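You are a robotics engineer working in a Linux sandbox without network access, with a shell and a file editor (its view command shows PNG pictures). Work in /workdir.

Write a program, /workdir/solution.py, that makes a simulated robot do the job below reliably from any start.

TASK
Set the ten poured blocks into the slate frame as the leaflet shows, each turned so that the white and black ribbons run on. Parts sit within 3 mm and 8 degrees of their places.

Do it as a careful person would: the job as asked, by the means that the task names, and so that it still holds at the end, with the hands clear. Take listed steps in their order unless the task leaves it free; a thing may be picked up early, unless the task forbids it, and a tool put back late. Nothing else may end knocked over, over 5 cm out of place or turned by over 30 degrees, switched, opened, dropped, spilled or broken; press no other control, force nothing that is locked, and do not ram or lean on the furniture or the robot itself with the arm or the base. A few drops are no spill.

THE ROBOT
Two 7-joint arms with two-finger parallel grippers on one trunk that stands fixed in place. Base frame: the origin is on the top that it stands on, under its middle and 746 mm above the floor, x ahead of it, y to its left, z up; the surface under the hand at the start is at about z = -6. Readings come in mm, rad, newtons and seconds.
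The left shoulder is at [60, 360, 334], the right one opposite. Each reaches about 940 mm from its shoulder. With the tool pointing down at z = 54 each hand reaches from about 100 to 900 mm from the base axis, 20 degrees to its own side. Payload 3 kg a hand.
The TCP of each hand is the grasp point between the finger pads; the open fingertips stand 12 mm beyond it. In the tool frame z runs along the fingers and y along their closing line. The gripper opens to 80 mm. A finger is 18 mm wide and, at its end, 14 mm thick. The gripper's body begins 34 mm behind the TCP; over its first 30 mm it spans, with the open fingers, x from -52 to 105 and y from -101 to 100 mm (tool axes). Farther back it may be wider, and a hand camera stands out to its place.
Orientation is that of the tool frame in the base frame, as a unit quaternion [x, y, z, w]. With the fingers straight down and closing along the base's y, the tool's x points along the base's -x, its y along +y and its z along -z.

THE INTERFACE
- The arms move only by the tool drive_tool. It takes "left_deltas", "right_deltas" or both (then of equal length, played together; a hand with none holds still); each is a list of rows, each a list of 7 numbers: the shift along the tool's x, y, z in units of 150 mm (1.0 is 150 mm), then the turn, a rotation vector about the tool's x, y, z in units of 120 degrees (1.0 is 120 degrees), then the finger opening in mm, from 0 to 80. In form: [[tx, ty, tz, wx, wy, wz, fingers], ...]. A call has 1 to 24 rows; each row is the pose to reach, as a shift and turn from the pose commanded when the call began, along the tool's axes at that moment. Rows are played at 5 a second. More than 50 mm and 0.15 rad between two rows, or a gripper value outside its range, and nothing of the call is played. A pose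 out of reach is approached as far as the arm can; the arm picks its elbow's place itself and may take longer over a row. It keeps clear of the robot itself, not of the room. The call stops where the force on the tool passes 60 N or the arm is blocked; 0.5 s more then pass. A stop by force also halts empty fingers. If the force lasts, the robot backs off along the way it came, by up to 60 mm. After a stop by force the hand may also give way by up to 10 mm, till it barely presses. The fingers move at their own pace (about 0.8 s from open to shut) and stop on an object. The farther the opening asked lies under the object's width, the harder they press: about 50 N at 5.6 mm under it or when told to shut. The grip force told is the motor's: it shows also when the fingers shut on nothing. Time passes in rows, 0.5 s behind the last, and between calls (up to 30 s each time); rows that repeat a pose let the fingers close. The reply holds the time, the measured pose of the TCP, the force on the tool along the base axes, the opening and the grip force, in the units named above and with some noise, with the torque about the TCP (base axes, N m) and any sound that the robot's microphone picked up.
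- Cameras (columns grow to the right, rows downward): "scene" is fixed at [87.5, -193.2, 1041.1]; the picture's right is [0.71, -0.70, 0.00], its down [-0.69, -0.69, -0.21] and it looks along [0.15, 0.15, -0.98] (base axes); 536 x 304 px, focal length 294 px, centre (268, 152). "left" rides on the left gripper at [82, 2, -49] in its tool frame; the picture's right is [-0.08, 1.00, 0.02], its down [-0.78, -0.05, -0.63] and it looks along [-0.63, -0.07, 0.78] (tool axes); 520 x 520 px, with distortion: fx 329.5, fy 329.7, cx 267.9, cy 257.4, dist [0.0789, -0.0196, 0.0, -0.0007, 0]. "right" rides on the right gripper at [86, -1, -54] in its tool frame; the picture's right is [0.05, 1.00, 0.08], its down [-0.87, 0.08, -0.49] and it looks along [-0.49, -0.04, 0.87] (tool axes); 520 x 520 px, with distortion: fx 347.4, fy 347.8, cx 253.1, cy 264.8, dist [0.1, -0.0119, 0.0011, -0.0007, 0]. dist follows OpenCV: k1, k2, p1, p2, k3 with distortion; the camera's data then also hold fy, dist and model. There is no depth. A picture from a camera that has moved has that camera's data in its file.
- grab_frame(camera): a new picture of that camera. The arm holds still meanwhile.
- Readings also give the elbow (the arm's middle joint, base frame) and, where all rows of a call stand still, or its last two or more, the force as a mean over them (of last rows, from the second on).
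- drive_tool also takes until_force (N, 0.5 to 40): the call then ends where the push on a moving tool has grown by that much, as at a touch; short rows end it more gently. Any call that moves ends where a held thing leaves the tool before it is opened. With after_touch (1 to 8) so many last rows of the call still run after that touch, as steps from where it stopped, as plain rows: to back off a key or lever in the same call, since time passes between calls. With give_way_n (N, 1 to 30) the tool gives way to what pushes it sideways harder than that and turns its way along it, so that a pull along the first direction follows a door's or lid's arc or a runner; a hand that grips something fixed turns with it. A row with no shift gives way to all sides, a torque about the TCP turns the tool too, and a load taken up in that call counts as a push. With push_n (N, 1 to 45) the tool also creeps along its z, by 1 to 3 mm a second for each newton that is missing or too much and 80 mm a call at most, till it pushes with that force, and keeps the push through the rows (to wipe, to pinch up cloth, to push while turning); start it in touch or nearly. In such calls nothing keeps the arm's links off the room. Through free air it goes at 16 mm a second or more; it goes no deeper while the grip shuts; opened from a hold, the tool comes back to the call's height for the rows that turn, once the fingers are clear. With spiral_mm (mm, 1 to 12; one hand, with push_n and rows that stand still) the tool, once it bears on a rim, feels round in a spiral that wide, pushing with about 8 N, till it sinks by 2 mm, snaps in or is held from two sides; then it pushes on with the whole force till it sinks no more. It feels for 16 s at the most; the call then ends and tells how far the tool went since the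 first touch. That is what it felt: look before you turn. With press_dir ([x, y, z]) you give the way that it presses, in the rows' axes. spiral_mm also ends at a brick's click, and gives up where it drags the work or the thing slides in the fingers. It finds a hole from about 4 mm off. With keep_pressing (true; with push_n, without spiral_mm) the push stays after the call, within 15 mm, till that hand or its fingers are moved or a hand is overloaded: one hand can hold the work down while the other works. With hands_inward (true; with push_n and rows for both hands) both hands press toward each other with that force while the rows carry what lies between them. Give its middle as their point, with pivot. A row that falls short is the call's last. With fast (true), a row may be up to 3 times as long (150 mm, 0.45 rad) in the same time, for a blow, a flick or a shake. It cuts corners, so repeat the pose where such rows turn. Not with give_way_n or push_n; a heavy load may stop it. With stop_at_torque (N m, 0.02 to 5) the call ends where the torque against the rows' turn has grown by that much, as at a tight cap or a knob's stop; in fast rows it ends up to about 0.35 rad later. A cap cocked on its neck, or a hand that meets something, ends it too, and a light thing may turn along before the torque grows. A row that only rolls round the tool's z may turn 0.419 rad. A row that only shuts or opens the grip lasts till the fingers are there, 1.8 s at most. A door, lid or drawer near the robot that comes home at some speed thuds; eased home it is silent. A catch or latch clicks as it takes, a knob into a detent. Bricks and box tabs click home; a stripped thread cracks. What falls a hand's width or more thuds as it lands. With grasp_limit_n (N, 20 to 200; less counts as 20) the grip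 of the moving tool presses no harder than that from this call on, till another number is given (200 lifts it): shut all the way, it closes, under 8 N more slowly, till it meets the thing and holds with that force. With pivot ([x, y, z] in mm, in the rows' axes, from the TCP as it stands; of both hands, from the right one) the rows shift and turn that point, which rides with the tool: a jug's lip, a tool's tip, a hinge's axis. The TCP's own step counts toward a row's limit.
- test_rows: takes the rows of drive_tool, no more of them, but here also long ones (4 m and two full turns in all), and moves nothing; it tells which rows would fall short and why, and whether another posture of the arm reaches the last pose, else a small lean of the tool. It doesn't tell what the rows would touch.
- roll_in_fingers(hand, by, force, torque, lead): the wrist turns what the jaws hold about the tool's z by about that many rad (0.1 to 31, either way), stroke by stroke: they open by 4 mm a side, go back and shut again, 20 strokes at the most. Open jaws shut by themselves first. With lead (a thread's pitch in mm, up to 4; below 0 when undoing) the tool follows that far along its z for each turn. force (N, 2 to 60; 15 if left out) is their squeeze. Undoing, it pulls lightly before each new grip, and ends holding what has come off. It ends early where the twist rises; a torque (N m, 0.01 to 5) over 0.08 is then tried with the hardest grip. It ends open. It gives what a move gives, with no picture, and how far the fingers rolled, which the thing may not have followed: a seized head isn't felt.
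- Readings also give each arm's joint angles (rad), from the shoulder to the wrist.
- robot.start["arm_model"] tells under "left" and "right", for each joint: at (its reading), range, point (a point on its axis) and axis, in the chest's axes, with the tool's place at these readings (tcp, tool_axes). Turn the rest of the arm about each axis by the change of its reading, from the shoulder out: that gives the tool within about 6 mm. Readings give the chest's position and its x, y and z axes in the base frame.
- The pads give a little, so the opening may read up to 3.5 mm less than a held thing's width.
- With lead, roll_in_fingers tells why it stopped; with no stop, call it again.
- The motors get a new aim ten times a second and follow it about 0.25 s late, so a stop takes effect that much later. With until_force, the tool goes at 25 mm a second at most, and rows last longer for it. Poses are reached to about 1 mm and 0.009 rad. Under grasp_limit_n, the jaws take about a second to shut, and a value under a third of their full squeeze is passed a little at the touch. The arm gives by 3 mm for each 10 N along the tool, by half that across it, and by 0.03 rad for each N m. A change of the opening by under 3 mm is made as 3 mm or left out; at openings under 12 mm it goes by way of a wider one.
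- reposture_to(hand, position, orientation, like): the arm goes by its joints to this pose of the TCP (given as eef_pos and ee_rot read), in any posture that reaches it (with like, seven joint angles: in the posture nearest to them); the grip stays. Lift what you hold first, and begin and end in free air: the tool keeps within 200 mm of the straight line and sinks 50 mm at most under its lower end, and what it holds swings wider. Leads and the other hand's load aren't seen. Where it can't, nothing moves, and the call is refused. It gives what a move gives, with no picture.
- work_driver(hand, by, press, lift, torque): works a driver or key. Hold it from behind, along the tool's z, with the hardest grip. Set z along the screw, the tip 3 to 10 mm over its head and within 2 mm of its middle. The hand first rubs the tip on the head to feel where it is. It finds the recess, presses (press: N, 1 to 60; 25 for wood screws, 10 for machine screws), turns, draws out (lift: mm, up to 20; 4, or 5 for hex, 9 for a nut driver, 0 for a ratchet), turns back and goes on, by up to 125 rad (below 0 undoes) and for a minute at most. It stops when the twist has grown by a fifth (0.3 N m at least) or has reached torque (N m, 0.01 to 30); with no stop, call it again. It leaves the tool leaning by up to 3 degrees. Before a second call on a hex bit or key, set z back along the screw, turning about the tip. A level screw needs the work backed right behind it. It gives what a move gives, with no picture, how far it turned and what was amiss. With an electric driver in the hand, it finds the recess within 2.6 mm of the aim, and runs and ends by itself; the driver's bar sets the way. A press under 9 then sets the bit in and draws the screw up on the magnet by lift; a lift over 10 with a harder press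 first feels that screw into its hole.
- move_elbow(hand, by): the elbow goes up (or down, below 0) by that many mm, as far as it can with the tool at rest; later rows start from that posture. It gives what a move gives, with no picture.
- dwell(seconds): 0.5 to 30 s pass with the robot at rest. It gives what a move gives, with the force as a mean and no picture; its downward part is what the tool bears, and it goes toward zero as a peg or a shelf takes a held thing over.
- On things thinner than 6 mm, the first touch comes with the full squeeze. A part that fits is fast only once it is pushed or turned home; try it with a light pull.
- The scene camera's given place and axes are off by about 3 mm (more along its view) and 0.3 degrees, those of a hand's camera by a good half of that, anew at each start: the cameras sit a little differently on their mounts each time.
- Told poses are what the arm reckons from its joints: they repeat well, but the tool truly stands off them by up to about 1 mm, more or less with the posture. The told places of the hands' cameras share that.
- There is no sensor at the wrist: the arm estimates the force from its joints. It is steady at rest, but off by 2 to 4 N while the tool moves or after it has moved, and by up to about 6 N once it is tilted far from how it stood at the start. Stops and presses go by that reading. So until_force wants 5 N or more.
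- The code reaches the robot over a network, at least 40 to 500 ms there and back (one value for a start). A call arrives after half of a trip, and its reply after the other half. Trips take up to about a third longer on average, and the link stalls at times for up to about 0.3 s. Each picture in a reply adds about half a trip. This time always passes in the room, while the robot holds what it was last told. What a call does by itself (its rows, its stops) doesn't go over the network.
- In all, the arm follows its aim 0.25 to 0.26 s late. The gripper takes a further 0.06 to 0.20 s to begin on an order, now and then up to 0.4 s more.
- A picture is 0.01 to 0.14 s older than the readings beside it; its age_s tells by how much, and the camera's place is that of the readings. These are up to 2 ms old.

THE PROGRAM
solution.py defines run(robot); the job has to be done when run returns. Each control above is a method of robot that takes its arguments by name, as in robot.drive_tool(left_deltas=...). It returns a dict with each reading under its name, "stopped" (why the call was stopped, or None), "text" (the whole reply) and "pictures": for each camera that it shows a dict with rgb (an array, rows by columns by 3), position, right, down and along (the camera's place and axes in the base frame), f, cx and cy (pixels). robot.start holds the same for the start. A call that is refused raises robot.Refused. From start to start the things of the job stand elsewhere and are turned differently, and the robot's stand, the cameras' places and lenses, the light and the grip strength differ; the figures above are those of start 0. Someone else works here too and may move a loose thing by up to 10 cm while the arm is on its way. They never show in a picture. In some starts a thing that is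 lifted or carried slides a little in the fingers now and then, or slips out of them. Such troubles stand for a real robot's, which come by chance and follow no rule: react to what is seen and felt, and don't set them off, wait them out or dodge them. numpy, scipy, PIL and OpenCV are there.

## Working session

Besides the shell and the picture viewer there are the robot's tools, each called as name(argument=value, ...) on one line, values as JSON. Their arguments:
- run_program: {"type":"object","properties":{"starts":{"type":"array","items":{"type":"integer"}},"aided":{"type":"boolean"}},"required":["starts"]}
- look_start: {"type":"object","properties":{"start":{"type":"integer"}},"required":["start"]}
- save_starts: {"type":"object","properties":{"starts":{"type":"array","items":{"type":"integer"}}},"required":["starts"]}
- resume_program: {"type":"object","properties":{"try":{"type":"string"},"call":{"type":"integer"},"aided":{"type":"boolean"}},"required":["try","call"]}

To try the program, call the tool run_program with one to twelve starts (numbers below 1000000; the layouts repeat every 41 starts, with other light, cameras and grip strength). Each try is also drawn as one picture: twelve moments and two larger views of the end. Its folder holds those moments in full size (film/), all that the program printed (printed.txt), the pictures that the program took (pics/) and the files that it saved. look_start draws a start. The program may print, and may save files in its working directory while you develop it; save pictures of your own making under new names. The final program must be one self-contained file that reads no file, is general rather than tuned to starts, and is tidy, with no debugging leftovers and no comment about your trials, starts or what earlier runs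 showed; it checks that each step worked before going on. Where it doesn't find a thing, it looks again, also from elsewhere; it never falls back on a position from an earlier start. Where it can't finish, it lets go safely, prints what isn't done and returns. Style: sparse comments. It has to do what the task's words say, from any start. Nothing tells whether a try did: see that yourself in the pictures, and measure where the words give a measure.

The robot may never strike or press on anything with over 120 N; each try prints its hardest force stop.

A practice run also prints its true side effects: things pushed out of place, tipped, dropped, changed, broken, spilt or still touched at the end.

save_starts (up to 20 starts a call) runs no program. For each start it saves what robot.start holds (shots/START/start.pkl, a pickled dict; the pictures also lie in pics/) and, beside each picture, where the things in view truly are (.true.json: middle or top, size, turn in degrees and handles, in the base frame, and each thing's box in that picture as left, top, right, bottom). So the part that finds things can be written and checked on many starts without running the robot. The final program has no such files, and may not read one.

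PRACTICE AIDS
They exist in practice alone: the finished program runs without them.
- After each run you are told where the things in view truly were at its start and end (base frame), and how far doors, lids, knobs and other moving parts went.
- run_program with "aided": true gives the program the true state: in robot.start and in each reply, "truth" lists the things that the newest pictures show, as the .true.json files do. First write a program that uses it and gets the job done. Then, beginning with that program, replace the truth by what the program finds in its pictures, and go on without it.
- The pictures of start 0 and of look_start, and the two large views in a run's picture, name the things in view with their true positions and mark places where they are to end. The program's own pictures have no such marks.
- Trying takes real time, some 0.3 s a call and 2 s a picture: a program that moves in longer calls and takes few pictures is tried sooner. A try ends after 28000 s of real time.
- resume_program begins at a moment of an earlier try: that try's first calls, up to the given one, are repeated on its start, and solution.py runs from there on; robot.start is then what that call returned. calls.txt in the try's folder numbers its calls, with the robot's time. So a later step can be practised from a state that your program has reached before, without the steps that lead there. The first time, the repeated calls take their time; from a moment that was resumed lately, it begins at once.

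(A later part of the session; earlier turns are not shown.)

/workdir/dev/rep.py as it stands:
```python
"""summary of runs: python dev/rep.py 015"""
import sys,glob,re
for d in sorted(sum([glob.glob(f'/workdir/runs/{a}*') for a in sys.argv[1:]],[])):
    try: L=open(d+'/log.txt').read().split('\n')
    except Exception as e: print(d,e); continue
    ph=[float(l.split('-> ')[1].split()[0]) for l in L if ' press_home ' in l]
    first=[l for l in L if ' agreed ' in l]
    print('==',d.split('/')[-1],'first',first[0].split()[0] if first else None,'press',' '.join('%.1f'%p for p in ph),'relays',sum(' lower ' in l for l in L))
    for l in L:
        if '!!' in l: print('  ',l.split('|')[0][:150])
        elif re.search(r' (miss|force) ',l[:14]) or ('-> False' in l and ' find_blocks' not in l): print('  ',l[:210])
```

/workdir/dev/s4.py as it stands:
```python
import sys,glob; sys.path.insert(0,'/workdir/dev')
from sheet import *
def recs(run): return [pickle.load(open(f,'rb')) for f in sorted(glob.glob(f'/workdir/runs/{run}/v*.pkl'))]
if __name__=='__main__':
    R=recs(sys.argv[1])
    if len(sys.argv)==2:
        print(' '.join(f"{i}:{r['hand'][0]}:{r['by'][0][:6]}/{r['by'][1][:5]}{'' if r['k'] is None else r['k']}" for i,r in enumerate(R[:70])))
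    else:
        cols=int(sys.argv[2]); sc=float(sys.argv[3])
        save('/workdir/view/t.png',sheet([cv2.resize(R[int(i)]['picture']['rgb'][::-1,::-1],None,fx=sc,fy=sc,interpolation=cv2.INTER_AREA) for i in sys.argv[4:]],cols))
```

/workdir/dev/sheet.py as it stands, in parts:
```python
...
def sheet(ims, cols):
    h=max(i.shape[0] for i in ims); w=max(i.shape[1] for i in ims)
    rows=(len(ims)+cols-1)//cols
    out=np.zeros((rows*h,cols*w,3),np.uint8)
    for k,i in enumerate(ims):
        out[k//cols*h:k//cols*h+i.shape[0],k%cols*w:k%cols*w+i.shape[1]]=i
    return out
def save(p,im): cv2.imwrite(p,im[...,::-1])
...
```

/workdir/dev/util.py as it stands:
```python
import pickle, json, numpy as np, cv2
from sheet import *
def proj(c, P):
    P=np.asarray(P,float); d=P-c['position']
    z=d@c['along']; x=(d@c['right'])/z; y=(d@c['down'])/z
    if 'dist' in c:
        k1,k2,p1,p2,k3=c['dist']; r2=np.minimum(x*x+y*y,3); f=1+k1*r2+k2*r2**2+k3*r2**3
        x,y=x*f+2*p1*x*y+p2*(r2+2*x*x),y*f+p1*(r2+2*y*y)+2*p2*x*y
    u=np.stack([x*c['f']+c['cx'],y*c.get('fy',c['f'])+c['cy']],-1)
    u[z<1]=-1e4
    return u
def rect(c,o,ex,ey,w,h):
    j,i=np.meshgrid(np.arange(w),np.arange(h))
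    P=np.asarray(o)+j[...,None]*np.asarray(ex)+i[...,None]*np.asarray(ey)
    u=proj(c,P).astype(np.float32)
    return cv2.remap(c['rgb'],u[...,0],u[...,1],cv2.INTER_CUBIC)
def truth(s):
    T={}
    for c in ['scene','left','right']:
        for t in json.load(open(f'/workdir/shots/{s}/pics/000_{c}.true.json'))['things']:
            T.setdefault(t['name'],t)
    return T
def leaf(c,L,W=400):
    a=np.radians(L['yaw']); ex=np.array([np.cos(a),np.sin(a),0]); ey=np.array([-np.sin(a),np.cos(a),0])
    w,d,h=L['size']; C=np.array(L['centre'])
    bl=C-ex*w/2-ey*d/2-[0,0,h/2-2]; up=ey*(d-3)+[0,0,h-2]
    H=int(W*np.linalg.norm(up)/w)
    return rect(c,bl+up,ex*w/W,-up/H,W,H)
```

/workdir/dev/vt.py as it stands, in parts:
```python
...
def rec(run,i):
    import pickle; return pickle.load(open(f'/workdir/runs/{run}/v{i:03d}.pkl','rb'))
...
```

run_program(starts=[33,4,7,10,15,24], aided=true)

```text
start 33: the program ran to its end; ended at 481 s after 310 calls; force stops 1, the hardest at 60 N; side effects: none; picture: runs/015_start33/film.png
truly, at the start (base frame, mm): slate frame middle [296.0, -73.0, 5.0], turned 177.0 degrees; low purple block middle [381.0, 326.0, 4.0], turned -33.0 degrees; tall purple block middle [313.0, -362.0, 12.0], turned -135.0 degrees; tall blue block middle [227.0, 169.0, 12.0], turned -143.0 degrees; low blue block middle [236.0, 244.0, 4.0], turned 165.0 degrees; low green block middle [634.0, 229.0, 4.0], turned -125.0 degrees; tall green block middle [332.0, -249.0, 12.0], turned 82.0 degrees; tall yellow block middle [496.0, -247.0, 12.0], turned -64.0 degrees; low yellow block middle [467.0, -407.0, 4.0], turned -115.0 degrees; low red block middle [243.0, -427.0, 4.0], turned -33.0 degrees; tall red block middle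 [433.0, 189.0, 12.0], turned 44.0 degrees; leaflet middle [678.0, -31.0, 127.0], turned -84.0 degrees
truly, at the end (base frame, mm): slate frame middle [300.0, -73.0, 5.0], turned 177.0 degrees; low purple block middle [406.0, -113.0, 15.0], turned 177.0 degrees; tall purple block middle [409.0, -59.0, 23.0], turned 177.0 degrees; tall blue block middle [352.0, -110.0, 23.0], turned 177.0 degrees; low blue block middle [355.0, -56.0, 15.0], turned 177.0 degrees; low green block middle [299.0, -107.0, 15.0], turned 177.0 degrees; tall green block middle [302.0, -53.0, 23.0], turned 177.0 degrees; tall yellow block middle [245.0, -105.0, 23.0], turned 177.0 degrees; low yellow block middle [247.0, -50.0, 15.0], turned 177.0 degrees; low red block middle [189.0, -101.0, 15.0], turned 177.0 degrees; tall red block middle [193.0, -47.0, 23.0], turned 177.0 degrees
Setback: the right hand fell short: stopped in row 7 (right hand): the held thing left the tool; the commanded pose is now the measured one
All ten blocks sit in the frame as the leaflet shows.
t 481 cpu 25 pics 54

start 4: the program ran to its end; ended at 392 s after 261 calls; force stops 0; side effects: none; picture: runs/015_start4/film.png
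truly, at the start (base frame, mm): slate frame middle [281.0, 92.0, 8.0], turned -98.0 degrees; low purple block middle [105.0, 1.0, 8.0], turned -9.0 degrees; tall purple block middle [151.0, 116.0, 15.0], turned 62.0 degrees; tall blue block middle [453.0, 188.0, 15.0], turned 139.0 degrees; low blue block middle [332.0, 373.0, 8.0], turned -20.0 degrees; low green block middle [474.0, -17.0, 8.0], turned -80.0 degrees; tall green block middle [400.0, 97.0, 15.0], turned 62.0 degrees; tall yellow block middle [559.0, 393.0, 15.0], turned -28.0 degrees; low yellow block middle [311.0, 278.0, 8.0], turned 69.0 degrees; low red block middle [123.0, -80.0, 8.0], turned 57.0 degrees; tall red block middle [406.0, 533.0, 15.0], turned -146.0 degrees; leaflet middle [651.0, 104.0, 139.0], turned -97.0 degrees
truly, at the end (base frame, mm): slate frame middle [281.0, 95.0, 8.0], turned -99.0 degrees; low purple block middle [327.0, 189.0, 18.0], turned -99.0 degrees; tall purple block middle [278.0, 196.0, 25.0], turned -99.0 degrees; tall blue block middle [320.0, 140.0, 25.0], turned -99.0 degrees; low blue block middle [269.0, 147.0, 18.0], turned -99.0 degrees; low green block middle [312.0, 90.0, 18.0], turned -99.0 degrees; tall green block middle [262.0, 98.0, 25.0], turned -99.0 degrees; tall yellow block middle [305.0, 41.0, 25.0], turned -99.0 degrees; low yellow block middle [255.0, 47.0, 18.0], turned -99.0 degrees; low red block middle [297.0, -9.0, 18.0], turned -98.0 degrees; tall red block middle [248.0, -2.0, 25.0], turned -99.0 degrees
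All ten blocks sit in the frame as the leaflet shows.
t 392 cpu 22 pics 46

start 7: the program ran to its end; ended at 447 s after 289 calls; force stops 0; side effects: none; picture: runs/015_start7/film.png
truly, at the start (base frame, mm): slate frame middle [416.0, 218.0, 9.0], turned -133.0 degrees; low purple block middle [578.0, 342.0, 8.0], turned -2.0 degrees; tall purple block middle [547.0, 181.0, 16.0], turned 57.0 degrees; tall blue block middle [181.0, -44.0, 16.0], turned 65.0 degrees; low blue block middle [680.0, 309.0, 8.0], turned -2.0 degrees; low green block middle [93.0, 229.0, 8.0], turned -2.0 degrees; tall green block middle [182.0, 115.0, 16.0], turned -78.0 degrees; tall yellow block middle [465.0, 64.0, 16.0], turned -121.0 degrees; low yellow block middle [229.0, 294.0, 8.0], turned 0.0 degrees; low red block middle [414.0, 460.0, 8.0], turned -78.0 degrees; tall red block middle [309.0, 63.0, 16.0], turned -76.0 degrees; leaflet middle [628.0, -25.0, 143.0], turned -135.0 degrees
truly, at the end (base frame, mm): slate frame middle [416.0, 218.0, 9.0], turned -133.0 degrees; low purple block middle [511.0, 271.0, 19.0], turned -133.0 degrees; tall purple block middle [474.0, 306.0, 26.0], turned -133.0 degrees; tall blue block middle [476.0, 233.0, 26.0], turned -133.0 degrees; low blue block middle [437.0, 269.0, 19.0], turned -134.0 degrees; low green block middle [440.0, 196.0, 19.0], turned -133.0 degrees; tall green block middle [402.0, 231.0, 26.0], turned -134.0 degrees; tall yellow block middle [404.0, 159.0, 26.0], turned -133.0 degrees; low yellow block middle [366.0, 194.0, 19.0], turned -134.0 degrees; low red block middle [369.0, 120.0, 19.0], turned -133.0 degrees; tall red block middle [331.0, 156.0, 26.0], turned -133.0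 degrees
Setback: the right hand fell short: stopped in row 4 (right hand): the held thing left the tool; the commanded pose is now the measured one
Setback: the right hand fell short: stopped in row 4 (right hand): the held thing left the tool; the commanded pose is now the measured one
All ten blocks sit in the frame as the leaflet shows.
t 447 cpu 29 pics 53

start 10: the program ran to its end; ended at 500 s after 299 calls; force stops 0; side effects: none; picture: runs/015_start10/film.png
truly, at the start (base frame, mm): slate frame middle [339.0, 66.0, 5.0], turned -87.0 degrees; low purple block middle [444.0, -146.0, 4.0], turned 101.0 degrees; tall purple block middle [448.0, 301.0, 12.0], turned 90.0 degrees; tall blue block middle [311.0, 455.0, 12.0], turned -99.0 degrees; low blue block middle [468.0, 140.0, 4.0], turned 48.0 degrees; low green block middle [135.0, 255.0, 4.0], turned 168.0 degrees; tall green block middle [202.0, -25.0, 12.0], turned -31.0 degrees; tall yellow block middle [190.0, 86.0, 12.0], turned 127.0 degrees; low yellow block middle [234.0, -292.0, 4.0], turned 72.0 degrees; low red block middle [353.0, 334.0, 4.0], turned 16.0 degrees; tall red block middle [228.0, -161.0, 12.0], turned 1.0 degrees; leaflet middle [624.0, 79.0, 134.0], turned -87.0 degrees
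truly, at the end (base frame, mm): slate frame middle [339.0, 66.0, 5.0], turned -87.0 degrees; low purple block middle [370.0, 185.0, 16.0], turned -87.0 degrees; tall purple block middle [312.0, 182.0, 24.0], turned -87.0 degrees; tall blue block middle [373.0, 126.0, 24.0], turned -87.0 degrees; low blue block middle [315.0, 123.0, 16.0], turned -87.0 degrees; low green block middle [375.0, 68.0, 16.0], turned -87.0 degrees; tall green block middle [317.0, 66.0, 24.0], turned -87.0 degrees; tall yellow block middle [378.0, 10.0, 24.0], turned -87.0 degrees; low yellow block middle [320.0, 7.0, 16.0], turned -87.0 degrees; low red block middle [381.0, -49.0, 16.0], turned -87.0 degrees; tall red block middle [322.0, -52.0, 24.0], turned -88.0 degrees
All ten blocks sit in the frame as the leaflet shows.
t 500 cpu 26 pics 53

start 15: the program ran to its end; ended at 395 s after 282 calls; force stops 0; side effects: none; picture: runs/015_start15/film.png
truly, at the start (base frame, mm): slate frame middle [477.0, 165.0, 7.0], turned -148.0 degrees; low purple block middle [562.0, 332.0, 6.0], turned 99.0 degrees; tall purple block middle [447.0, 401.0, 14.0], turned -38.0 degrees; tall blue block middle [230.0, -61.0, 14.0], turned -1.0 degrees; low blue block middle [46.0, 233.0, 6.0], turned 143.0 degrees; low green block middle [779.0, 317.0, 6.0], turned 166.0 degrees; tall green block middle [163.0, -11.0, 14.0], turned 5.0 degrees; tall yellow block middle [343.0, -13.0, 14.0], turned 105.0 degrees; low yellow block middle [196.0, 166.0, 6.0], turned 79.0 degrees; low red block middle [394.0, 356.0, 6.0], turned -132.0 degrees; tall red block middle [632.0, 260.0, 14.0], turned 20.0 degrees; leaflet middle [550.0, -61.0, 139.0], turned -138.0 degrees
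truly, at the end (base frame, mm): slate frame middle [477.0, 165.0, 7.0], turned -148.0 degrees; low purple block middle [582.0, 192.0, 17.0], turned -149.0 degrees; tall purple block middle [555.0, 235.0, 24.0], turned -148.0 degrees; tall blue block middle [538.0, 165.0, 24.0], turned -148.0 degrees; low blue block middle [511.0, 209.0, 17.0], turned -149.0 degrees; low green block middle [494.0, 138.0, 17.0], turned -148.0 degrees; tall green block middle [467.0, 182.0, 24.0], turned -148.0 degrees; tall yellow block middle [450.0, 111.0, 24.0], turned -148.0 degrees; low yellow block middle [423.0, 155.0, 17.0], turned -148.0 degrees; low red block middle [406.0, 83.0, 17.0], turned -148.0 degrees; tall red block middle [379.0, 128.0, 24.0], turned -149.0 degrees
All ten blocks sit in the frame as the leaflet shows.
t 395 cpu 31 pics 49

start 24: the program ran to its end; ended at 406 s after 268 calls; force stops 1, the hardest at 66 N; side effects: none; picture: runs/015_start24/film.png
truly, at the start (base frame, mm): slate frame middle [238.0, -71.0, 6.0], turned 177.0 degrees; low purple block middle [325.0, 64.0, 6.0], turned 134.0 degrees; tall purple block middle [438.0, 153.0, 13.0], turned 171.0 degrees; tall blue block middle [292.0, -207.0, 13.0], turned -48.0 degrees; low blue block middle [495.0, 227.0, 6.0], turned 146.0 degrees; low green block middle [180.0, 173.0, 6.0], turned 123.0 degrees; tall green block middle [199.0, -190.0, 13.0], turned -51.0 degrees; tall yellow block middle [321.0, -378.0, 13.0], turned 33.0 degrees; low yellow block middle [184.0, -273.0, 6.0], turned 88.0 degrees; low red block middle [347.0, -266.0, 6.0], turned -132.0 degrees; tall red block middle [277.0, 310.0, 13.0], turned -162.0 degrees; leaflet middle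 [599.0, -158.0, 126.0], turned -93.0 degrees
truly, at the end (base frame, mm): slate frame middle [239.0, -71.0, 6.0], turned 177.0 degrees; low purple block middle [340.0, -108.0, 16.0], turned 177.0 degrees; tall purple block middle [342.0, -57.0, 23.0], turned 178.0 degrees; tall blue block middle [290.0, -105.0, 23.0], turned 177.0 degrees; low blue block middle [291.0, -54.0, 16.0], turned 177.0 degrees; low green block middle [238.0, -102.0, 16.0], turned 177.0 degrees; tall green block middle [241.0, -52.0, 23.0], turned 177.0 degrees; tall yellow block middle [187.0, -101.0, 23.0], turned 177.0 degrees; low yellow block middle [189.0, -49.0, 16.0], turned 177.0 degrees; low red block middle [136.0, -98.0, 16.0], turned 178.0 degrees; tall red block middle [137.0, -46.0, 23.0], turned 177.0 degrees
All ten blocks sit in the frame as the leaflet shows.
t 406 cpu 24 pics 48
```

```bash
cd /workdir && python dev/rep.py 015
```

```text
== 015_start10 first 63.5 press 1.3 0.6 7.2 0.5 2.2 1.5 1.0 0.6 0.4 1.4 1.4 relays 1
    170.1 miss right drive move [150.33 250.91  73.28   2.93  -0.45] [ 0.27 -3.81 -2.78  0.38  0.41] [ 0.8   0.71  0.57  1.94  0.14  0.64 -1.78] [3.0, -7.0, -4.2]
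    174.8 miss right drive move [ 356.59 -179.25   73.28    3.19   -0.45] [-2.49  1.15 -2.98 -0.3   0.14] [-0.06  0.22  0.52  2.62  0.12  0.74 -2.82] [0.6, -1.5, -1.3]
    176.1 miss right drive move [ 356.59 -179.25   73.28    3.19   -0.45] [-2.49  1.55 -2.98 -0.3   0.14] [-0.06  0.22  0.52  2.62  0.12  0.74 -2.82] [0.5, -1.6, -1.3]
    192.6 locate_block [v22 4] -> False S[0.49 0.49 0.39 0.40] [ 340.   -180.     -5.97    9.47]err[-16.     8.    -0.22 -12.41] tilt0
    195.2 pick [4 T(51 left [2, 0, 0, False] 64 False)] -> False  
== 015_start15 first 50.2 press 0.4 -0.0 0.8 0.1 0.8 0.4 0.6 0.3 0.4 0.2 relays 1
== 015_start24 first 54.3 press 0.2 1.8 0.5 1.7 2.1 1.1 -0.1 0.1 0.4 0.8 relays 1Traceback (most recent call last):
  File "/workdir/dev/rep.py", line 6, in <module>
    ph=[float(l.split('-> ')[1].split()[0]) for l in L if ' press_home ' in l]
              ~~~~~~~~~~~~~~^^^
IndexError: list index out of range
```

```bash
cd /workdir && sed -i "s/if ' press_home ' in l\]/if l[7:17]=='press_home']/; s/sum(' lower ' in l for l in L)/sum(l[7:12]=='lower' for l in L)/" dev/rep.py && python dev/rep.py 015_start24 015_start33 015_start4 015_start7; awk '$1>150 && $1<200' runs/015_start10/log.txt | cut -c1-220
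```

```text
== 015_start24 first 54.3 press 0.2 1.8 0.5 1.7 2.1 1.1 -0.1 0.1 0.4 0.8 relays 1
== 015_start33 first 55.8 press 1.8 1.6 0.9 0.6 1.0 0.7 0.4 0.3 0.2 1.0 relays 2
    104.9 force right press_home g stopped in row 7 (right hand): the force on the tool changed by as much as was asked; the commanded pose now lies on the row's line, as far along as the tool got [ 186.   -100.7 
    301.9 miss right drive move [433.41 188.95  82.99   0.81   0.  ] [-3.91  1.85  2.31 -0.02  0.23] [ 0.49  0.77  0.55  1.73 -0.53  0.79  0.48] [-0.6, -1.5, -0.1]
    303.0 miss right drive move [433.41 188.95  82.99   0.81   0.  ] [-3.51  2.35  2.21 -0.02 -0.14] [ 0.49  0.77  0.55  1.73 -0.53  0.79  0.48] [-1.4, -1.2, 0.4]
    312.0 force right move carry stopped in row 7 (right hand): the held thing left the tool; the commanded pose is now the measured one [349.1  105.9   83.2    1.59  -0.01] [-1.4, -0.3, -0.1] [ 0.25  0.58  0.73  
    312.0 !! work the right hand fell short: stopped in row 7 (right hand): the held thing left the tool; the commanded pose is now the measured one 
== 015_start4 first 54.6 press 2.3 2.1 0.1 0.2 1.6 0.9 1.1 0.8 0.6 1.1 relays 1
== 015_start7 first 54.4 press 0.7 0.4 0.8 1.0 0.5 1.5 0.9 1.9 0.5 1.6 relays 1
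    256.6 force right move pick stopped in row 4 (right hand): the held thing left the tool; the commanded pose is now the measured one [308.8   62.9   86.     1.82   0.  ] [1.6, -1.8, -2.4] [ 0.71  0.32  0.3   2.
    256.6 !! pick the right hand fell short: stopped in row 4 (right hand): the held thing left the tool; the commanded pose is now the measured one 
    361.7 force right move carry stopped in row 4 (right hand): the held thing left the tool; the commanded pose is now the measured one [226.    -1.9   88.7    1.55   0.31] [-0.5, -1.5, 0.0] [ 0.71  0.2   0.44  2
    361.7 !! work the right hand fell short: stopped in row 4 (right hand): the held thing left the tool; the commanded pose is now the measured one 
 155.7 agreed  -> None  
 155.7 agreed  -> T(107 right [0, -0.45, -14, True] 64 False)  
 163.6 find_blocks [[v20] False] ->  S[0.70 0.70] [0.96 0.93 0.9  0.96 0.93 0.95 0.92 0.91 0.92 0.93] missing []
 163.6 locate_block [v20 4] -> True S[0.70 0.70] [134.1  254.46  -5.5    2.93]err[-0.9  -0.54  0.26 -0.34] tilt0
 170.1 miss right drive move [150.33 250.91  73.28   2.93  -0.45] [ 0.27 -3.81 -2.78  0.38  0.41] [ 0.8   0.71  0.57  1.94  0.14  0.64 -1.78] [3.0, -7.0, -4.2]
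 171.3 pick [4 T(107 right [0, -0.45, -14, True] 64 False)] -> True  
 174.8 miss right drive move [ 356.59 -179.25   73.28    3.19   -0.45] [-2.49  1.15 -2.98 -0.3   0.14] [-0.06  0.22  0.52  2.62  0.12  0.74 -2.82] [0.6, -1.5, -1.3]
 176.1 miss right drive move [ 356.59 -179.25   73.28    3.19   -0.45] [-2.49  1.55 -2.98 -0.3   0.14] [-0.06  0.22  0.52  2.62  0.12  0.74 -2.82] [0.5, -1.6, -1.3]
 177.0 locate_load [v21 L(4 [-14.01  -0.33  17.7 ] [-0.68  3.73  0.9 ])] -> True S[0.26 0.24 0.56 0.54] err[-8.69  0.63  9.41 -1.11] tilt29
 182.7 lower [[ 340.   -180.     -5.97    9.47]] -> None  
 188.5 agreed  -> T(51 left [2, 0, 0, False] 64 False)  
 192.6 find_blocks [[v22] False] ->  S[0.49 0.49] [0.96 0.93 0.9  0.96 0.93 0.95 0.92 0.91 0.92 0.93] missing []
 192.6 locate_block [v22 4] -> False S[0.49 0.49 0.39 0.40] [ 340.   -180.     -5.97    9.47]err[-16.     8.    -0.22 -12.41] tilt0
 192.6 find_blocks [[]] ->  S[] [0.96 0.93 0.9  0.96 0.93 0.95 0.92 0.91 0.92 0.93] missing [4]
 195.2 find_blocks [[v23] True] ->  S[0.65 0.59 0.65 0.69 0.62 0.62 0.73 0.77] [0.96 0.93 0.9  0.96 0.88 0.95 0.92 0.91 0.92 0.93] missing []
 195.2 pick [4 T(51 left [2, 0, 0, False] 64 False)] -> False  
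 198.5 agreed  -> T(53 left [2, 0, 0, False] 64 False)  
```

```bash
cd /workdir && grep ' force ' runs/015_start33/log.txt | cut -c1-400; grep -n 'press_home\| lower' runs/015_start24/log.txt runs/015_start33/log.txt | cut -c1-200; cat > dev/show.py <<'EOF'
from vt import *
run=sys.argv[1]; cols=int(sys.argv[2]); sc=float(sys.argv[3])
ims=[]
for i in sys.argv[4:]:
    rn,i=(i.split(':') if ':' in i else (run,i))
    im=rec(rn,int(i))['picture']['rgb'][::-1,::-1]; ims.append(cv2.resize(np.clip(im*1.2,0,255).astype(np.uint8),None,fx=sc,fy=sc,interpolation=cv2.INTER_AREA))
save('/workdir/view/t.png',sheet(ims,cols))
EOF
cd dev; python show.py 015_start10 3 0.9 20 21 014_start1:40
```

```text
 104.9 force right press_home g stopped in row 7 (right hand): the force on the tool changed by as much as was asked; the commanded pose now lies on the row's line, as far along as the tool got [ 186.   -100.7    26.6    -1.63    0.  ] [-5.3, -0.8, 10.5] [-0.36 -0.84  1.99  2.84  1.71  0.76  1.67]
 312.0 force right move carry stopped in row 7 (right hand): the held thing left the tool; the commanded pose is now the measured one [349.1  105.9   83.2    1.59  -0.01] [-1.4, -0.3, -0.1] [ 0.25  0.58  0.73  2.19 -0.68  0.61 -0.11]
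runs/015_start24/log.txt:12:  74.2 press_home [left [134.52 -97.56  27.2    3.1    0.01]] -> 0.20  [-0.22 -0.14  0.2   0.   -0.  ][-2.1, 2.9, 2.1]
runs/015_start24/log.txt:23: 104.2 lower [[ 360.   -280.     -3.77    3.09]] -> None  
runs/015_start24/log.txt:30: 129.3 press_home [left [187.79 -48.92  25.67   3.1   -0.02]] -> 1.83  [0.31 0.62 1.83 0.   0.  ][-1.7, 2.5, 2.7]
runs/015_start24/log.txt:41: 157.0 press_home [right [ 237.66 -100.11   28.99    1.51    0.3 ]] -> 0.51  [ 0.14  0.71  0.51 -0.    0.  ][1.0, -0.7, -1.2]
runs/015_start24/log.txt:52: 186.9 press_home [right [290.96 -53.94  25.67   3.09   0.  ]] -> 1.73  [-0.36  0.34  1.73 -0.    0.  ][1.9, 0.0, -2.0]
runs/015_start24/log.txt:63: 214.8 press_home [right [ 339.86 -106.52   25.36    1.53    0.  ]] -> 2.14  [-0.26 -0.18  2.14 -0.   -0.  ][1.4, 0.8, -1.2]
runs/015_start24/log.txt:74: 245.9 press_home [right [136.93 -45.88  38.04   3.1    0.15]] -> 1.06  [-0.73  0.18  1.06 -0.    0.  ][-1.6, 1.1, -2.8]
runs/015_start24/log.txt:85: 281.2 press_home [left [186.71 -99.89  38.25   1.52   0.  ]] -> -0.15  [-0.11 -0.11 -0.15  0.   -0.  ][-1.2, 2.8, 2.7]
runs/015_start24/log.txt:96: 322.5 press_home [left [240.27 -50.66  38.55   1.52  -0.  ]] -> 0.15  [ 0.53 -0.54  0.15 -0.    0.  ][-1.2, 2.6, 1.4]
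runs/015_start24/log.txt:110: 361.1 press_home [left [ 288.44 -104.77   37.91    3.1    -0.01]] -> 0.39  [-0.04 -0.33  0.39  0.   -0.  ][-1.1, 1.9, 1.3]
runs/015_start24/log.txt:122: 390.3 press_home [right [343.02 -56.24  37.63  -0.04  -0.02]] -> 0.77  [ 0.28 -0.16  0.77 -0.    0.  ][-1.5, 0.1, -1.0]
runs/015_start33/log.txt:13:  78.8 lower [[280.    80.    -5.3    6.22]] -> None  
runs/015_start33/log.txt:20: 104.9 force right press_home g stopped in row 7 (right hand): the force on the tool changed by as much as was asked; the commanded pose now lies on the row's line, as far 
runs/015_start33/log.txt:21: 105.9 press_home [right [ 186.3  -101.22   24.99   -1.63    0.  ]] -> 1.81  [-0.4   0.42  1.81  0.   -0.  ][-0.2, -0.6, -1.1]
runs/015_start33/log.txt:32: 134.2 press_home [right [247.24 -49.4   27.19  -0.06   0.31]] -> 1.61  [ 0.16  0.3   1.61 -0.   -0.  ][-0.2, -0.1, 1.7]
runs/015_start33/log.txt:43: 166.5 lower [[400.    80.    -5.59   4.65]] -> None  
runs/015_start33/log.txt:50: 195.5 press_home [right [ 296.25 -107.64   25.61   -1.64    0.01]] -> 0.89  [ 0.45  0.14  0.89 -0.    0.  ][-1.2, -0.5, 0.4]
runs/015_start33/log.txt:64: 244.2 press_home [right [353.58 -56.06  26.7    1.51   0.  ]] -> 0.60  [-0.28  0.06  0.6  -0.   -0.  ][-0.5, 0.7, -0.3]
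runs/015_start33/log.txt:75: 276.6 press_home [right [ 404.31 -113.56   25.43   -1.63    0.01]] -> 0.97  [-0.21 -0.24  0.97 -0.    0.  ][0.4, -1.8, -0.4]
runs/015_start33/log.txt:98: 337.3 press_home [right [193.5  -46.67  38.04   1.52  -0.  ]] -> 0.66  [-0.    0.27  0.66 -0.   -0.  ][-1.7, -0.5, 0.8]
runs/015_start33/log.txt:109: 371.3 press_home [left [ 244.22 -104.44   38.96    3.08   -0.03]] -> 0.44  [ 0.48 -0.56  0.44  0.   -0.  ][-1.0, 0.0, 0.5]
runs/015_start33/log.txt:120: 403.8 press_home [left [301.34 -53.5   38.82   1.51  -0.02]] -> 0.28  [ 0.46 -0.1   0.28 -0.   -0.  ][-2.4, 1.3, -0.1]
runs/015_start33/log.txt:132: 445.1 press_home [right [ 353.58 -109.87   37.91   -0.06    0.01]] -> 0.19  [0.62 0.17 0.19 0.   0.  ][-0.3, -1.6, -1.2]
runs/015_start33/log.txt:143: 470.7 press_home [left [408.47 -58.47  36.8    3.09   0.01]] -> 1.00  [-0.17 -1.13  1.   -0.    0.  ][-1.3, 1.8, 0.8]
```

View /workdir/view/t.png

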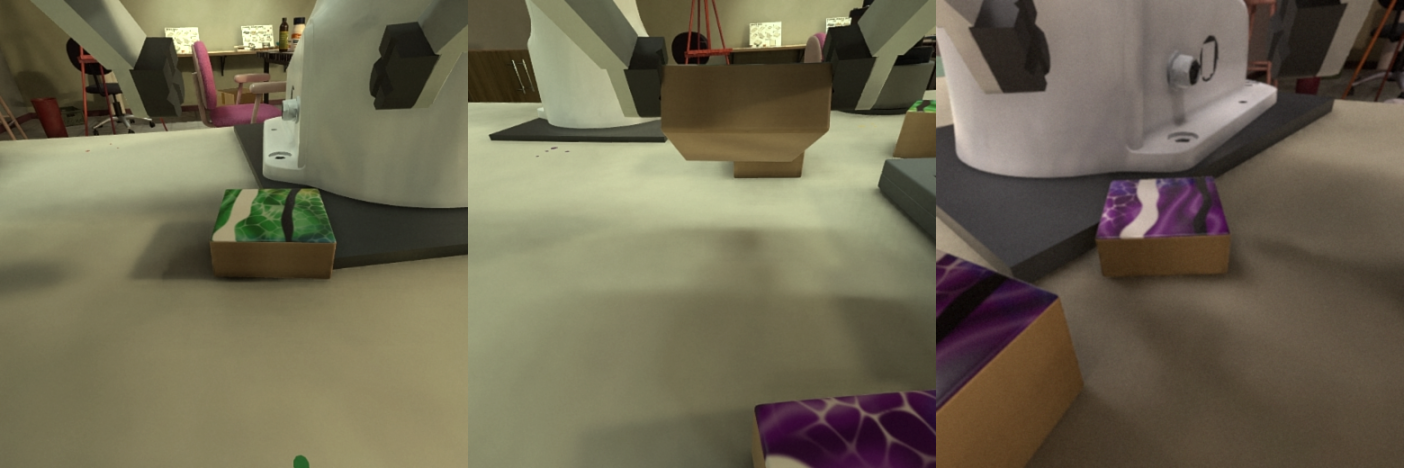

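```bash
cd /workdir; ls; ls runs | tail; cat dev/build.sh; wc -l src/* dev/spy.py; cat src/a_head.py src/b_motion.py
```

```text
dev
pics
runs
shots
solution.py
src
start0
view
011_start34
012_start0
014_start0
014_start1
015_start10
015_start15
015_start24
015_start33
015_start4
015_start7
#!/bin/bash
cd /workdir; cat src/a_head.py src/b_motion.py src/c1_core.py src/c2_eyes.py src/d_job.py > solution.py
[ "$1" = final ] || cat dev/spy.py >> solution.py
python -c "import ast;ast.parse(open('/workdir/solution.py').read())" && (python -m pyflakes solution.py 2>/dev/null; wc -l solution.py)
  126 src/a_head.py
  243 src/b_motion.py
  156 src/c1_core.py
  439 src/c2_eyes.py
  562 src/d_job.py
   76 dev/spy.py
 1602 total
"""Sets the ten poured blocks into the slate frame as the leaflet shows.

Lengths are in mm and angles in rad, in the base frame. A tool pose is [x, y, z, yaw, lean];
a positive lean raises the camera's side of the hand.
"""
from collections import Counter
from contextlib import suppress
from copy import copy
from itertools import product

import cv2
import numpy as np
from scipy.optimize import least_squares
from scipy.spatial.transform import Rotation

HANDS = ("left", "right")

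# Proportions of the set, in block widths. The frame's x runs along it, its y away from the brass plate.
LOW, TALL = 0.391, 0.719
RIM, FLOOR = 0.406, 0.234
SLAB = np.array([3.109, 1.5])
POCKET, PITCH = 0.523, 1.172
POCKETS = np.array([[PITCH * (column - 2), y] for column in range(5) for y in (0.734, -0.438)])
BRASS, BRASS_AT, BRASS_TOP = np.array([0.76, 0.129]), np.array([0, -1.241]), 0.431

# A block has the number of its pocket. The leaflet's steps: the low blocks chequerwise, then the tall ones.
STEPS = ((8, 7, 4, 3, 0), (9, 6, 5, 2, 1))
HEIGHTS = np.array([LOW if k in STEPS[0] else TALL for k in range(10)])
NAMES = [("low " if k in STEPS[0] else "tall ") + ("purple", "blue", "green", "yellow", "red")[k // 2] for k in range(10)]

# Proportions of the leaflet, in its widths.
LEAFLET_DEPTH, LEAFLET_SLOPE, LEAFLET_HEIGHT = 0.468, np.pi / 3, 0.632
PANEL_AT, PANEL_UNIT = np.array([0.24, 0.1675]), 0.0706  # its view from above, and a block's width there

TIP = 12.0


def other(hand):
    return HANDS[hand == "left"]


def wrap(angle):
    return (angle + np.pi) % (2 * np.pi) - np.pi


def turn(yaw):
    c, s = np.cos(yaw), np.sin(yaw)
    return np.array([[c, -s, 0], [s, c, 0], [0, 0, 1]])


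def tool_axes(pose):
    """The tool's axes as columns, for one pose or an array of them."""
    cy, sy, cl, sl = np.cos(pose[..., 3]), np.sin(pose[..., 3]), np.cos(pose[..., 4]), np.sin(pose[..., 4])
    entries = [-cy * cl, -sy, -cy * sl, -sy * cl, cy, -sy * sl, sl, 0 * sl, -cl]
    return np.stack(entries, -1).reshape(*pose.shape[:-1], 3, 3)


def pose_of(position, axes):
    return np.r_[position, np.arctan2(-axes[0, 1], axes[1, 1]), np.arctan2(axes[2, 0], -axes[2, 2])]


def is_near(place, other_place, distance, angle=np.pi):
    return np.linalg.norm(place[:2] - other_place[:2]) < distance and abs(wrap(place[3] - other_place[3])) <= angle


def raised(pose, by):
    return pose + np.array([0, 0, by, 0, 0])


def outside(excess):
    """Signed distance to a solid, from how far a point lies beyond each of its bounds."""
    return np.linalg.norm(np.maximum(excess, 0), axis=-1) + np.minimum(excess.max(-1), 0)


def box_distance(points, centre, half, yaw=0.0):
    return outside(np.abs((points - centre) @ turn(yaw)) - half)


class Scene:
    """What is known of the things on the table."""

    def __init__(self):
        self.table = -5.0
        self.unit = 46.0      # a block's width
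        self.frame = None     # x, y, yaw
        self.leaflet = None   # x, y of the middle of its front foot, yaw, width
        self.blocks = {}      # number: x, y, z of the middle of its underside, yaw
        self.seated = set()

    def move_frame(self, frame):
        self.frame = frame
        self.blocks.update({k: self.seat(k) for k in self.seated})

    def seat(self, k):
        x, y, yaw = self.frame
        offset = turn(yaw) @ [*POCKETS[k], FLOOR] * self.unit
        return np.append(offset + [x, y, self.table], yaw)

    def is_in_seat(self, k, place):
        seat = self.seat(k)
        return is_near(place, seat, 3, 0.1) and abs(place[2] - seat[2]) < 3

    def forget(self, k):
        self.seated.discard(k)
        return self.blocks.pop(k, None)

    def block_box(self, k, place=None):
        place = self.blocks[k] if place is None else place
        half = np.array([1, 1, HEIGHTS[k]]) * self.unit / 2
        return place[:3] + [0, 0, half[2]], half, place[3]

    def frame_box(self):
        half = np.append(SLAB, RIM / 2) * self.unit
        return np.append(self.frame[:2], self.table + half[2]), half, self.frame[2]

    def boxes(self, without=None):
        boxes = [self.block_box(k) for k in self.blocks if k != without]
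        return boxes + ([self.frame_box()] if self.frame is not None else [])

    def leaflet_distance(self, points):
        """Distance to the leaflet and to the wall, which may stand right behind it."""
        x, y, yaw, width = self.leaflet
        side, back, up = np.moveaxis((points - [x, y, self.table]) @ turn(yaw), -1, 0)
        face = np.maximum(up * np.cos(LEAFLET_SLOPE) - back * np.sin(LEAFLET_SLOPE), up - LEAFLET_HEIGHT * width)
        wedge = outside(np.stack([np.abs(side) - width / 2, np.maximum(face, -back)], -1))
        return np.minimum(wedge, LEAFLET_DEPTH * width - back)


# ---------------------------------------------------------------- arms and paths

# Balls (x, y, z, radius) that cover the hand and wrist in the tool's axes, and the robot's fixed parts.
HAND_BALLS = np.array([[0, y, z, 24] for y in range(-80, 81, 32) for z in (-57, -91)]
                      + [[-38, 0, -62, 19], [-38, 0, -72, 19], [88, 0, -66, 21], [55, 0, -84, 12],
                         [-22, 62, -135, 27], [0, 0, -140, 46], [0, 0, -192, 48], [0, 0, -243, 48]], float)
COLUMN_BALLS = np.array([[60, y, z, 62] for y in (-360, 360) for z in range(150, 271, 40)], float)
MAST_BALLS = np.array([[0, 0, 10, 50], [0, 0, 45, 42]]
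                      + [[18 - 0.21 * z, 0, z, 16] for z in (*range(120, 420, 25), *range(420, 1000, 45))], float)
MAST_PLATE = np.array([-17.0, 0, 95]), np.array([93.0, 26, 11])
FOOT_RADIUS, FOOT_HEIGHT = 105.0, 150.0

ROOM_GAP = 10.0
ROW_SHIFT, ROW_TURN = 45.0, 0.135


def finger_balls(opening):
    outline = [(x, out, 9, 3) for x in (-6, 0, 6) for out in (3, 11)]
    outline += [(x, out, z, 4) for x in (-5, 5) for out, z in ((11, -2), (14, -12), (19, -24))]
    return np.array([[x, side * (opening / 2 + out), z, r] for x, out, z, r in outline for side in (-1, 1)])


def place_balls(balls, poses):
    return poses[..., None, :3] + balls[:, :3] @ np.swapaxes(tool_axes(poses), -1, -2)


def ball_gap(centres, radii, balls):
    """Smallest gap between each set of moving balls and the fixed ones."""
    flat, fixed = centres.reshape(-1, 3).astype(np.float32), balls.astype(np.float32)
    squares = (flat ** 2).sum(1)[:, None] - 2 * flat @ fixed[:, :3].T + (fixed[:, :3] ** 2).sum(1)
    gaps = (np.sqrt(np.maximum(squares, 0)) - fixed[:, 3]).min(1)
    return (gaps.reshape(centres.shape[:-1]) - radii).min(-1)


def row_count(start, end):
    step = end - start
    return np.maximum(np.linalg.norm(step[..., :3], axis=-1) / ROW_SHIFT, np.linalg.norm(step[..., 3:], axis=-1) / ROW_TURN)


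class Arm:
    """Kinematics of one arm, for many postures at once."""

    LINK_RADII = np.array([60, 60, 62, 62, 60, 60, 60, 58, 55, 52, 52], float)

    def __init__(self, name, start):
        model, chest = start["arm_model"][name], np.array(start["chest position"])
        self.name = name
        self.at = np.array(model["at"])
        self.limits = np.array(model["range"]).T
        self.axis = np.array(model["axis"])
        self.point = np.array(model["point"]) + chest
        self.tcp = np.array(model["tcp"]) + chest
        self.tool = np.array(model["tool_axes"]).T
        self.cross = np.array([np.cross(np.eye(3), axis) for axis in self.axis])
        self.base = self.point[0, :2]

    def forward(self, joints):
        rotation, shift = np.eye(3)[None], np.zeros((len(joints), 3))
        points, axes = np.empty((2, len(joints), 7, 3))
        for i, angle in enumerate((joints - self.at).T[:, :, None, None]):
            points[:, i], axes[:, i] = rotation @ self.point[i] + shift, rotation @ self.axis[i]
            cross = self.cross[i]
            rotation = rotation @ (np.eye(3) + np.sin(angle) * cross + (1 - np.cos(angle)) * (cross @ cross))
            shift = points[:, i] - rotation @ self.point[i]
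        return rotation @ self.tcp + shift, rotation @ self.tool, points, axes

    def follow(self, joints, paths):
        """Joint angles along tool paths by least joint motion, as the robot moves, and each path's worst miss."""
        history, miss = [], np.zeros(len(paths))
        for poses in np.swapaxes(paths, 0, 1):
            wanted = tool_axes(poses)
            for _ in range(2):
                tcp, tool, points, axes = self.forward(joints)
                error = np.hstack([poses[:, :3] - tcp, 100 * np.cross(tool, wanted, axis=1).sum(2)])
                jacobian = np.concatenate([np.cross(axes, tcp[:, None] - points), 200 * axes], 2)
                step = self.least_step(jacobian, error)
                bounded = np.clip(joints + step, *self.limits) - joints
                stuck = np.abs(bounded - step) > 1e-9
                if stuck.any():
                    bounded *= stuck
                    rest = error - np.einsum("nj,nji->ni", bounded, jacobian)
                    step = bounded + self.least_step(jacobian * ~stuck[..., None], rest)
                joints = np.clip(joints + step, *self.limits)
            miss = np.maximum(miss, np.linalg.norm(error, axis=1))
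            history.append(joints)
        return np.stack(history, 1), miss

    @staticmethod
    def least_step(jacobian, error):
        square = np.swapaxes(jacobian, 1, 2) @ jacobian + 4 * np.eye(6)
        return np.clip((jacobian @ np.linalg.solve(square, error[..., None]))[..., 0], -0.5, 0.5)

    def balls(self, joints, carried):
        """Centres of the balls on the links, followed by those of the balls that the tool carries."""
        tcp, tool, points, axes = self.forward(joints)
        shoulder, upper, elbow, wrist = points[:, 1], points[:, 2] - points[:, 1], points[:, 3], points[:, 5]
        back = axes[:, 4] * np.sign(np.sum(axes[:, 4] * (elbow - wrist), 1))[:, None]
        links = [shoulder + 68 * axes[:, 1], shoulder - 68 * axes[:, 1], shoulder + 0.4 * upper, shoulder + 0.8 * upper,
                 elbow + 55 * axes[:, 3], elbow - 55 * axes[:, 3], wrist + 270 * back,
                 wrist + 180 * back + 30 * axes[:, 5], wrist + 90 * back + 60 * axes[:, 5],
                 wrist + 75 * axes[:, 5], wrist]
        centres = np.hstack([np.stack(links, 1), tcp[:, None] + carried[:, :3] @ np.swapaxes(tool, 1, 2)])
        return centres, np.append(self.LINK_RADII, carried[:, 3])


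class Route:
    def __init__(self, cost, waypoints, joints):
        self.cost, self.waypoints, self.joints = cost, waypoints, joints


class Planner:
    """Finds tool paths that the arm can follow clear of the room and of the robot itself."""

    STEPS_PER_LEG = 12

    def __init__(self, scene, arms):
        self.scene, self.arms = scene, arms
        self.random = np.random.default_rng(0)

    def fixed_gap(self, centres, radii):
        off_axis = np.min([np.linalg.norm(centres[..., :2] - arm.base, axis=-1) for arm in self.arms.values()], 0)
        foot = outside(np.stack([off_axis - FOOT_RADIUS, centres[..., 2] - FOOT_HEIGHT], -1))
        solid = (np.minimum(foot, box_distance(centres, *MAST_PLATE)) - radii).min(-1)
        return np.minimum(ball_gap(centres, radii, np.vstack([MAST_BALLS, COLUMN_BALLS])), solid)

    def room_gap(self, centres, radii):
        if self.scene.leaflet is None:
            return np.full(centres.shape[:-2], 1e3)
        return (self.scene.leaflet_distance(centres) - radii).min(-1)

    def hand_gap(self, pose, opening, without):
        """Gap that hand and fingers keep to everything but one block."""
        balls = np.vstack([HAND_BALLS, finger_balls(opening)])
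        centres, radii = place_balls(balls, pose), balls[:, 3]
        gaps = [(box_distance(centres, *box) - radii).min() for box in self.scene.boxes(without)]
        return min(*gaps, (centres[:, 2] - radii).min() - self.scene.table,
                   self.room_gap(centres, radii) - ROOM_GAP + 2, self.fixed_gap(centres, radii) + 1)

    def gaps(self, hand, joints, other_joints, loaded):
        arm = self.arms[hand]
        between = [[0, 0, 18, 0.75 * self.scene.unit]] if loaded else [[0, y, 0, 16] for y in (-36, 36)]
        centres, radii = arm.balls(joints, np.vstack([HAND_BALLS, between]))
        links = len(arm.LINK_RADII)
        height = (centres[:, :links, 2] - radii[:links]).min(1) - self.scene.table
        room = np.minimum(self.room_gap(centres[:, 2:], radii[2:]), height - 60)
        other_centres, other_radii = self.arms[other(hand)].balls(other_joints[None], HAND_BALLS)
        own = np.linalg.norm(centres[:, :4, None] - centres[:, None, links - 2:], axis=-1)
        robot = np.min([self.fixed_gap(centres[:, 3:], radii[3:]),
                        ball_gap(centres[:, 3:], radii[3:], np.column_stack([other_centres[0], other_radii])),
                        (own - radii[:4, None] - radii[links - 2:]).min((1, 2))], 0)
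        return room - ROOM_GAP, robot

    def is_roomy(self, hand, joints):
        centres, radii = self.arms[hand].balls(joints[None], HAND_BALLS)
        return self.room_gap(centres[:, 2:], radii[2:])[0] > 40

    def swing_is_clear(self, hand, start, goal, other_joints):
        way = np.linspace(start, goal, 40)
        room, robot = self.gaps(hand, way, other_joints, False)
        centres, radii = self.arms[hand].balls(way, np.vstack([HAND_BALLS, finger_balls(80)]))
        lowest = (centres[..., 2] - radii).min(1)
        return all(gap.min() > min(wanted, gap[0] - 1) for gap, wanted in ((room, 25), (robot, 15), (lowest, 90)))

    def detours(self, hand, start, goal, count):
        """Pairs of poses to pass between start and goal: the straight way first, then ever wider ones."""
        base = self.arms[hand].base
        middle = (start + goal) / 2
        outward = (middle[:2] - base) / np.linalg.norm(middle[:2] - base)
        hub = np.array([*(base + 430 * outward), middle[2]])
        pairs = [(start + (goal - start) / 3, goal - (goal - start) / 3),
                 (np.r_[hub, start[3:]], np.r_[hub, goal[3:]]),
                 (np.r_[start[:2], max(start[2], 190), start[3:]], np.r_[goal[:2], max(goal[2], 190), goal[3:]])]
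        while len(pairs) < count:
            shares = np.sort(self.random.uniform(0, 1, (2, 2)), 0)[:, [0, 0, 0, 1, 1]]
            pair = start + (goal - start) * shares
            pair[:, :2] += self.random.normal(0, 1, (2, 2)) * self.random.choice([30, 70, 130])
            pair[:, 2] += self.random.choice([0, 0, 80, 200])
            pairs.append(pair)
        return pairs[:count]

    def routes(self, hand, trips, other_joints, loaded=False, detours=3):
        """For each trip (joints, start, goal, last), the routes by way of goal to last, best first."""
        owners, waypoints = [], []
        for i, (_, start, goal, last) in enumerate(trips):
            short = wrap(goal[3] - start[3])
            for spin in (short, short - np.copysign(2 * np.pi, short)):
                if abs(spin) < 5.6:
                    end = np.r_[goal[:3], start[3] + spin, goal[4]]
                    for pair in self.detours(hand, start, end, detours):
                        owners.append(i)
                        waypoints.append([start, *pair, end, end + last - goal])
        found = [[] for _ in trips]
        for first in range(0, len(owners), 150):
            batch = slice(first, first + 150)
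            joints = np.array([trips[i][0] for i in owners[batch]])
            for i, route in zip(owners[batch], self.rate(hand, joints, np.array(waypoints[batch]), other_joints, loaded)):
                if route:
                    found[i].append(route)
        return [sorted(routes, key=lambda route: route.cost) for routes in found]

    def rate(self, hand, joints, waypoints, other_joints, loaded):
        arm, steps = self.arms[hand], self.STEPS_PER_LEG
        shares = np.arange(1, steps + 1)[:, None] / steps
        paths = waypoints[:, :-1, None] + np.diff(waypoints, axis=1)[:, :, None] * shares
        history, miss = arm.follow(joints, paths.reshape(len(joints), -1, 5))
        history = np.concatenate([joints[:, None], history], 1)
        for n, way in enumerate(waypoints):
            if miss[n] > 8 or np.abs(np.diff(history[n], axis=0)).max() > 0.55:
                yield None
                continue
            room, robot = self.gaps(hand, history[n], other_joints, loaded)
            if room.min() < min(0, room[0] - 1) or robot.min() < min(0, robot[0] - 1):
                yield None
                continue
            slack = np.minimum(history[n] - arm.limits[0], arm.limits[1] - history[n]).min(1)
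            strain = 0.5 * np.maximum(25 - room, 0) + 0.6 * np.maximum(20 - robot, 0) + 120 * np.maximum(0.15 - slack, 0)
            strain += 60 * np.maximum(0.9 - history[n, :, 3], 0) + 80 * np.maximum(0.45 - history[n, :, 5], 0)  # stretched elbow, wrist
            cost = row_count(way[:-1], way[1:]).sum() + strain[steps // 2:].max() + strain[-1] + strain.mean()
            yield Route(cost, way[1:], history[n, 3 * steps])


class Grip:
    """A way to take a block: from which side, with what lean, how far off its middle and how deep."""

    def __init__(self, side, lean, shift, deep):
        self.side, self.lean, self.shift, self.deep = side, lean, shift, deep

    def pose(self, scene, k, place):
        height = HEIGHTS[k] * scene.unit
        depth = min(height - 5, 17) if self.deep else (0.195 if HEIGHTS[k] == LOW else 0.265) * scene.unit
        yaw = place[3] + self.side * np.pi / 2
        ahead = turn(yaw)[:2, 0] * (self.shift + 6 * np.sin(self.lean))
        lowest = TIP * np.cos(self.lean) + 9 * abs(np.sin(self.lean))
        return np.r_[place[:2] + ahead, place[2] + height - depth + lowest, yaw, self.lean]

    def hover(self, scene, k, place, slanted):
        """The pose above the grip in which the block clears all others."""
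        pose = self.pose(scene, k, place)
        rise = scene.table + (FLOOR + TALL) * scene.unit + 12 - place[2]
        pose[:2] += slanted * rise * np.tan(self.lean) * turn(pose[3])[:2, 0]
        return raised(pose, max(rise, 30))
```

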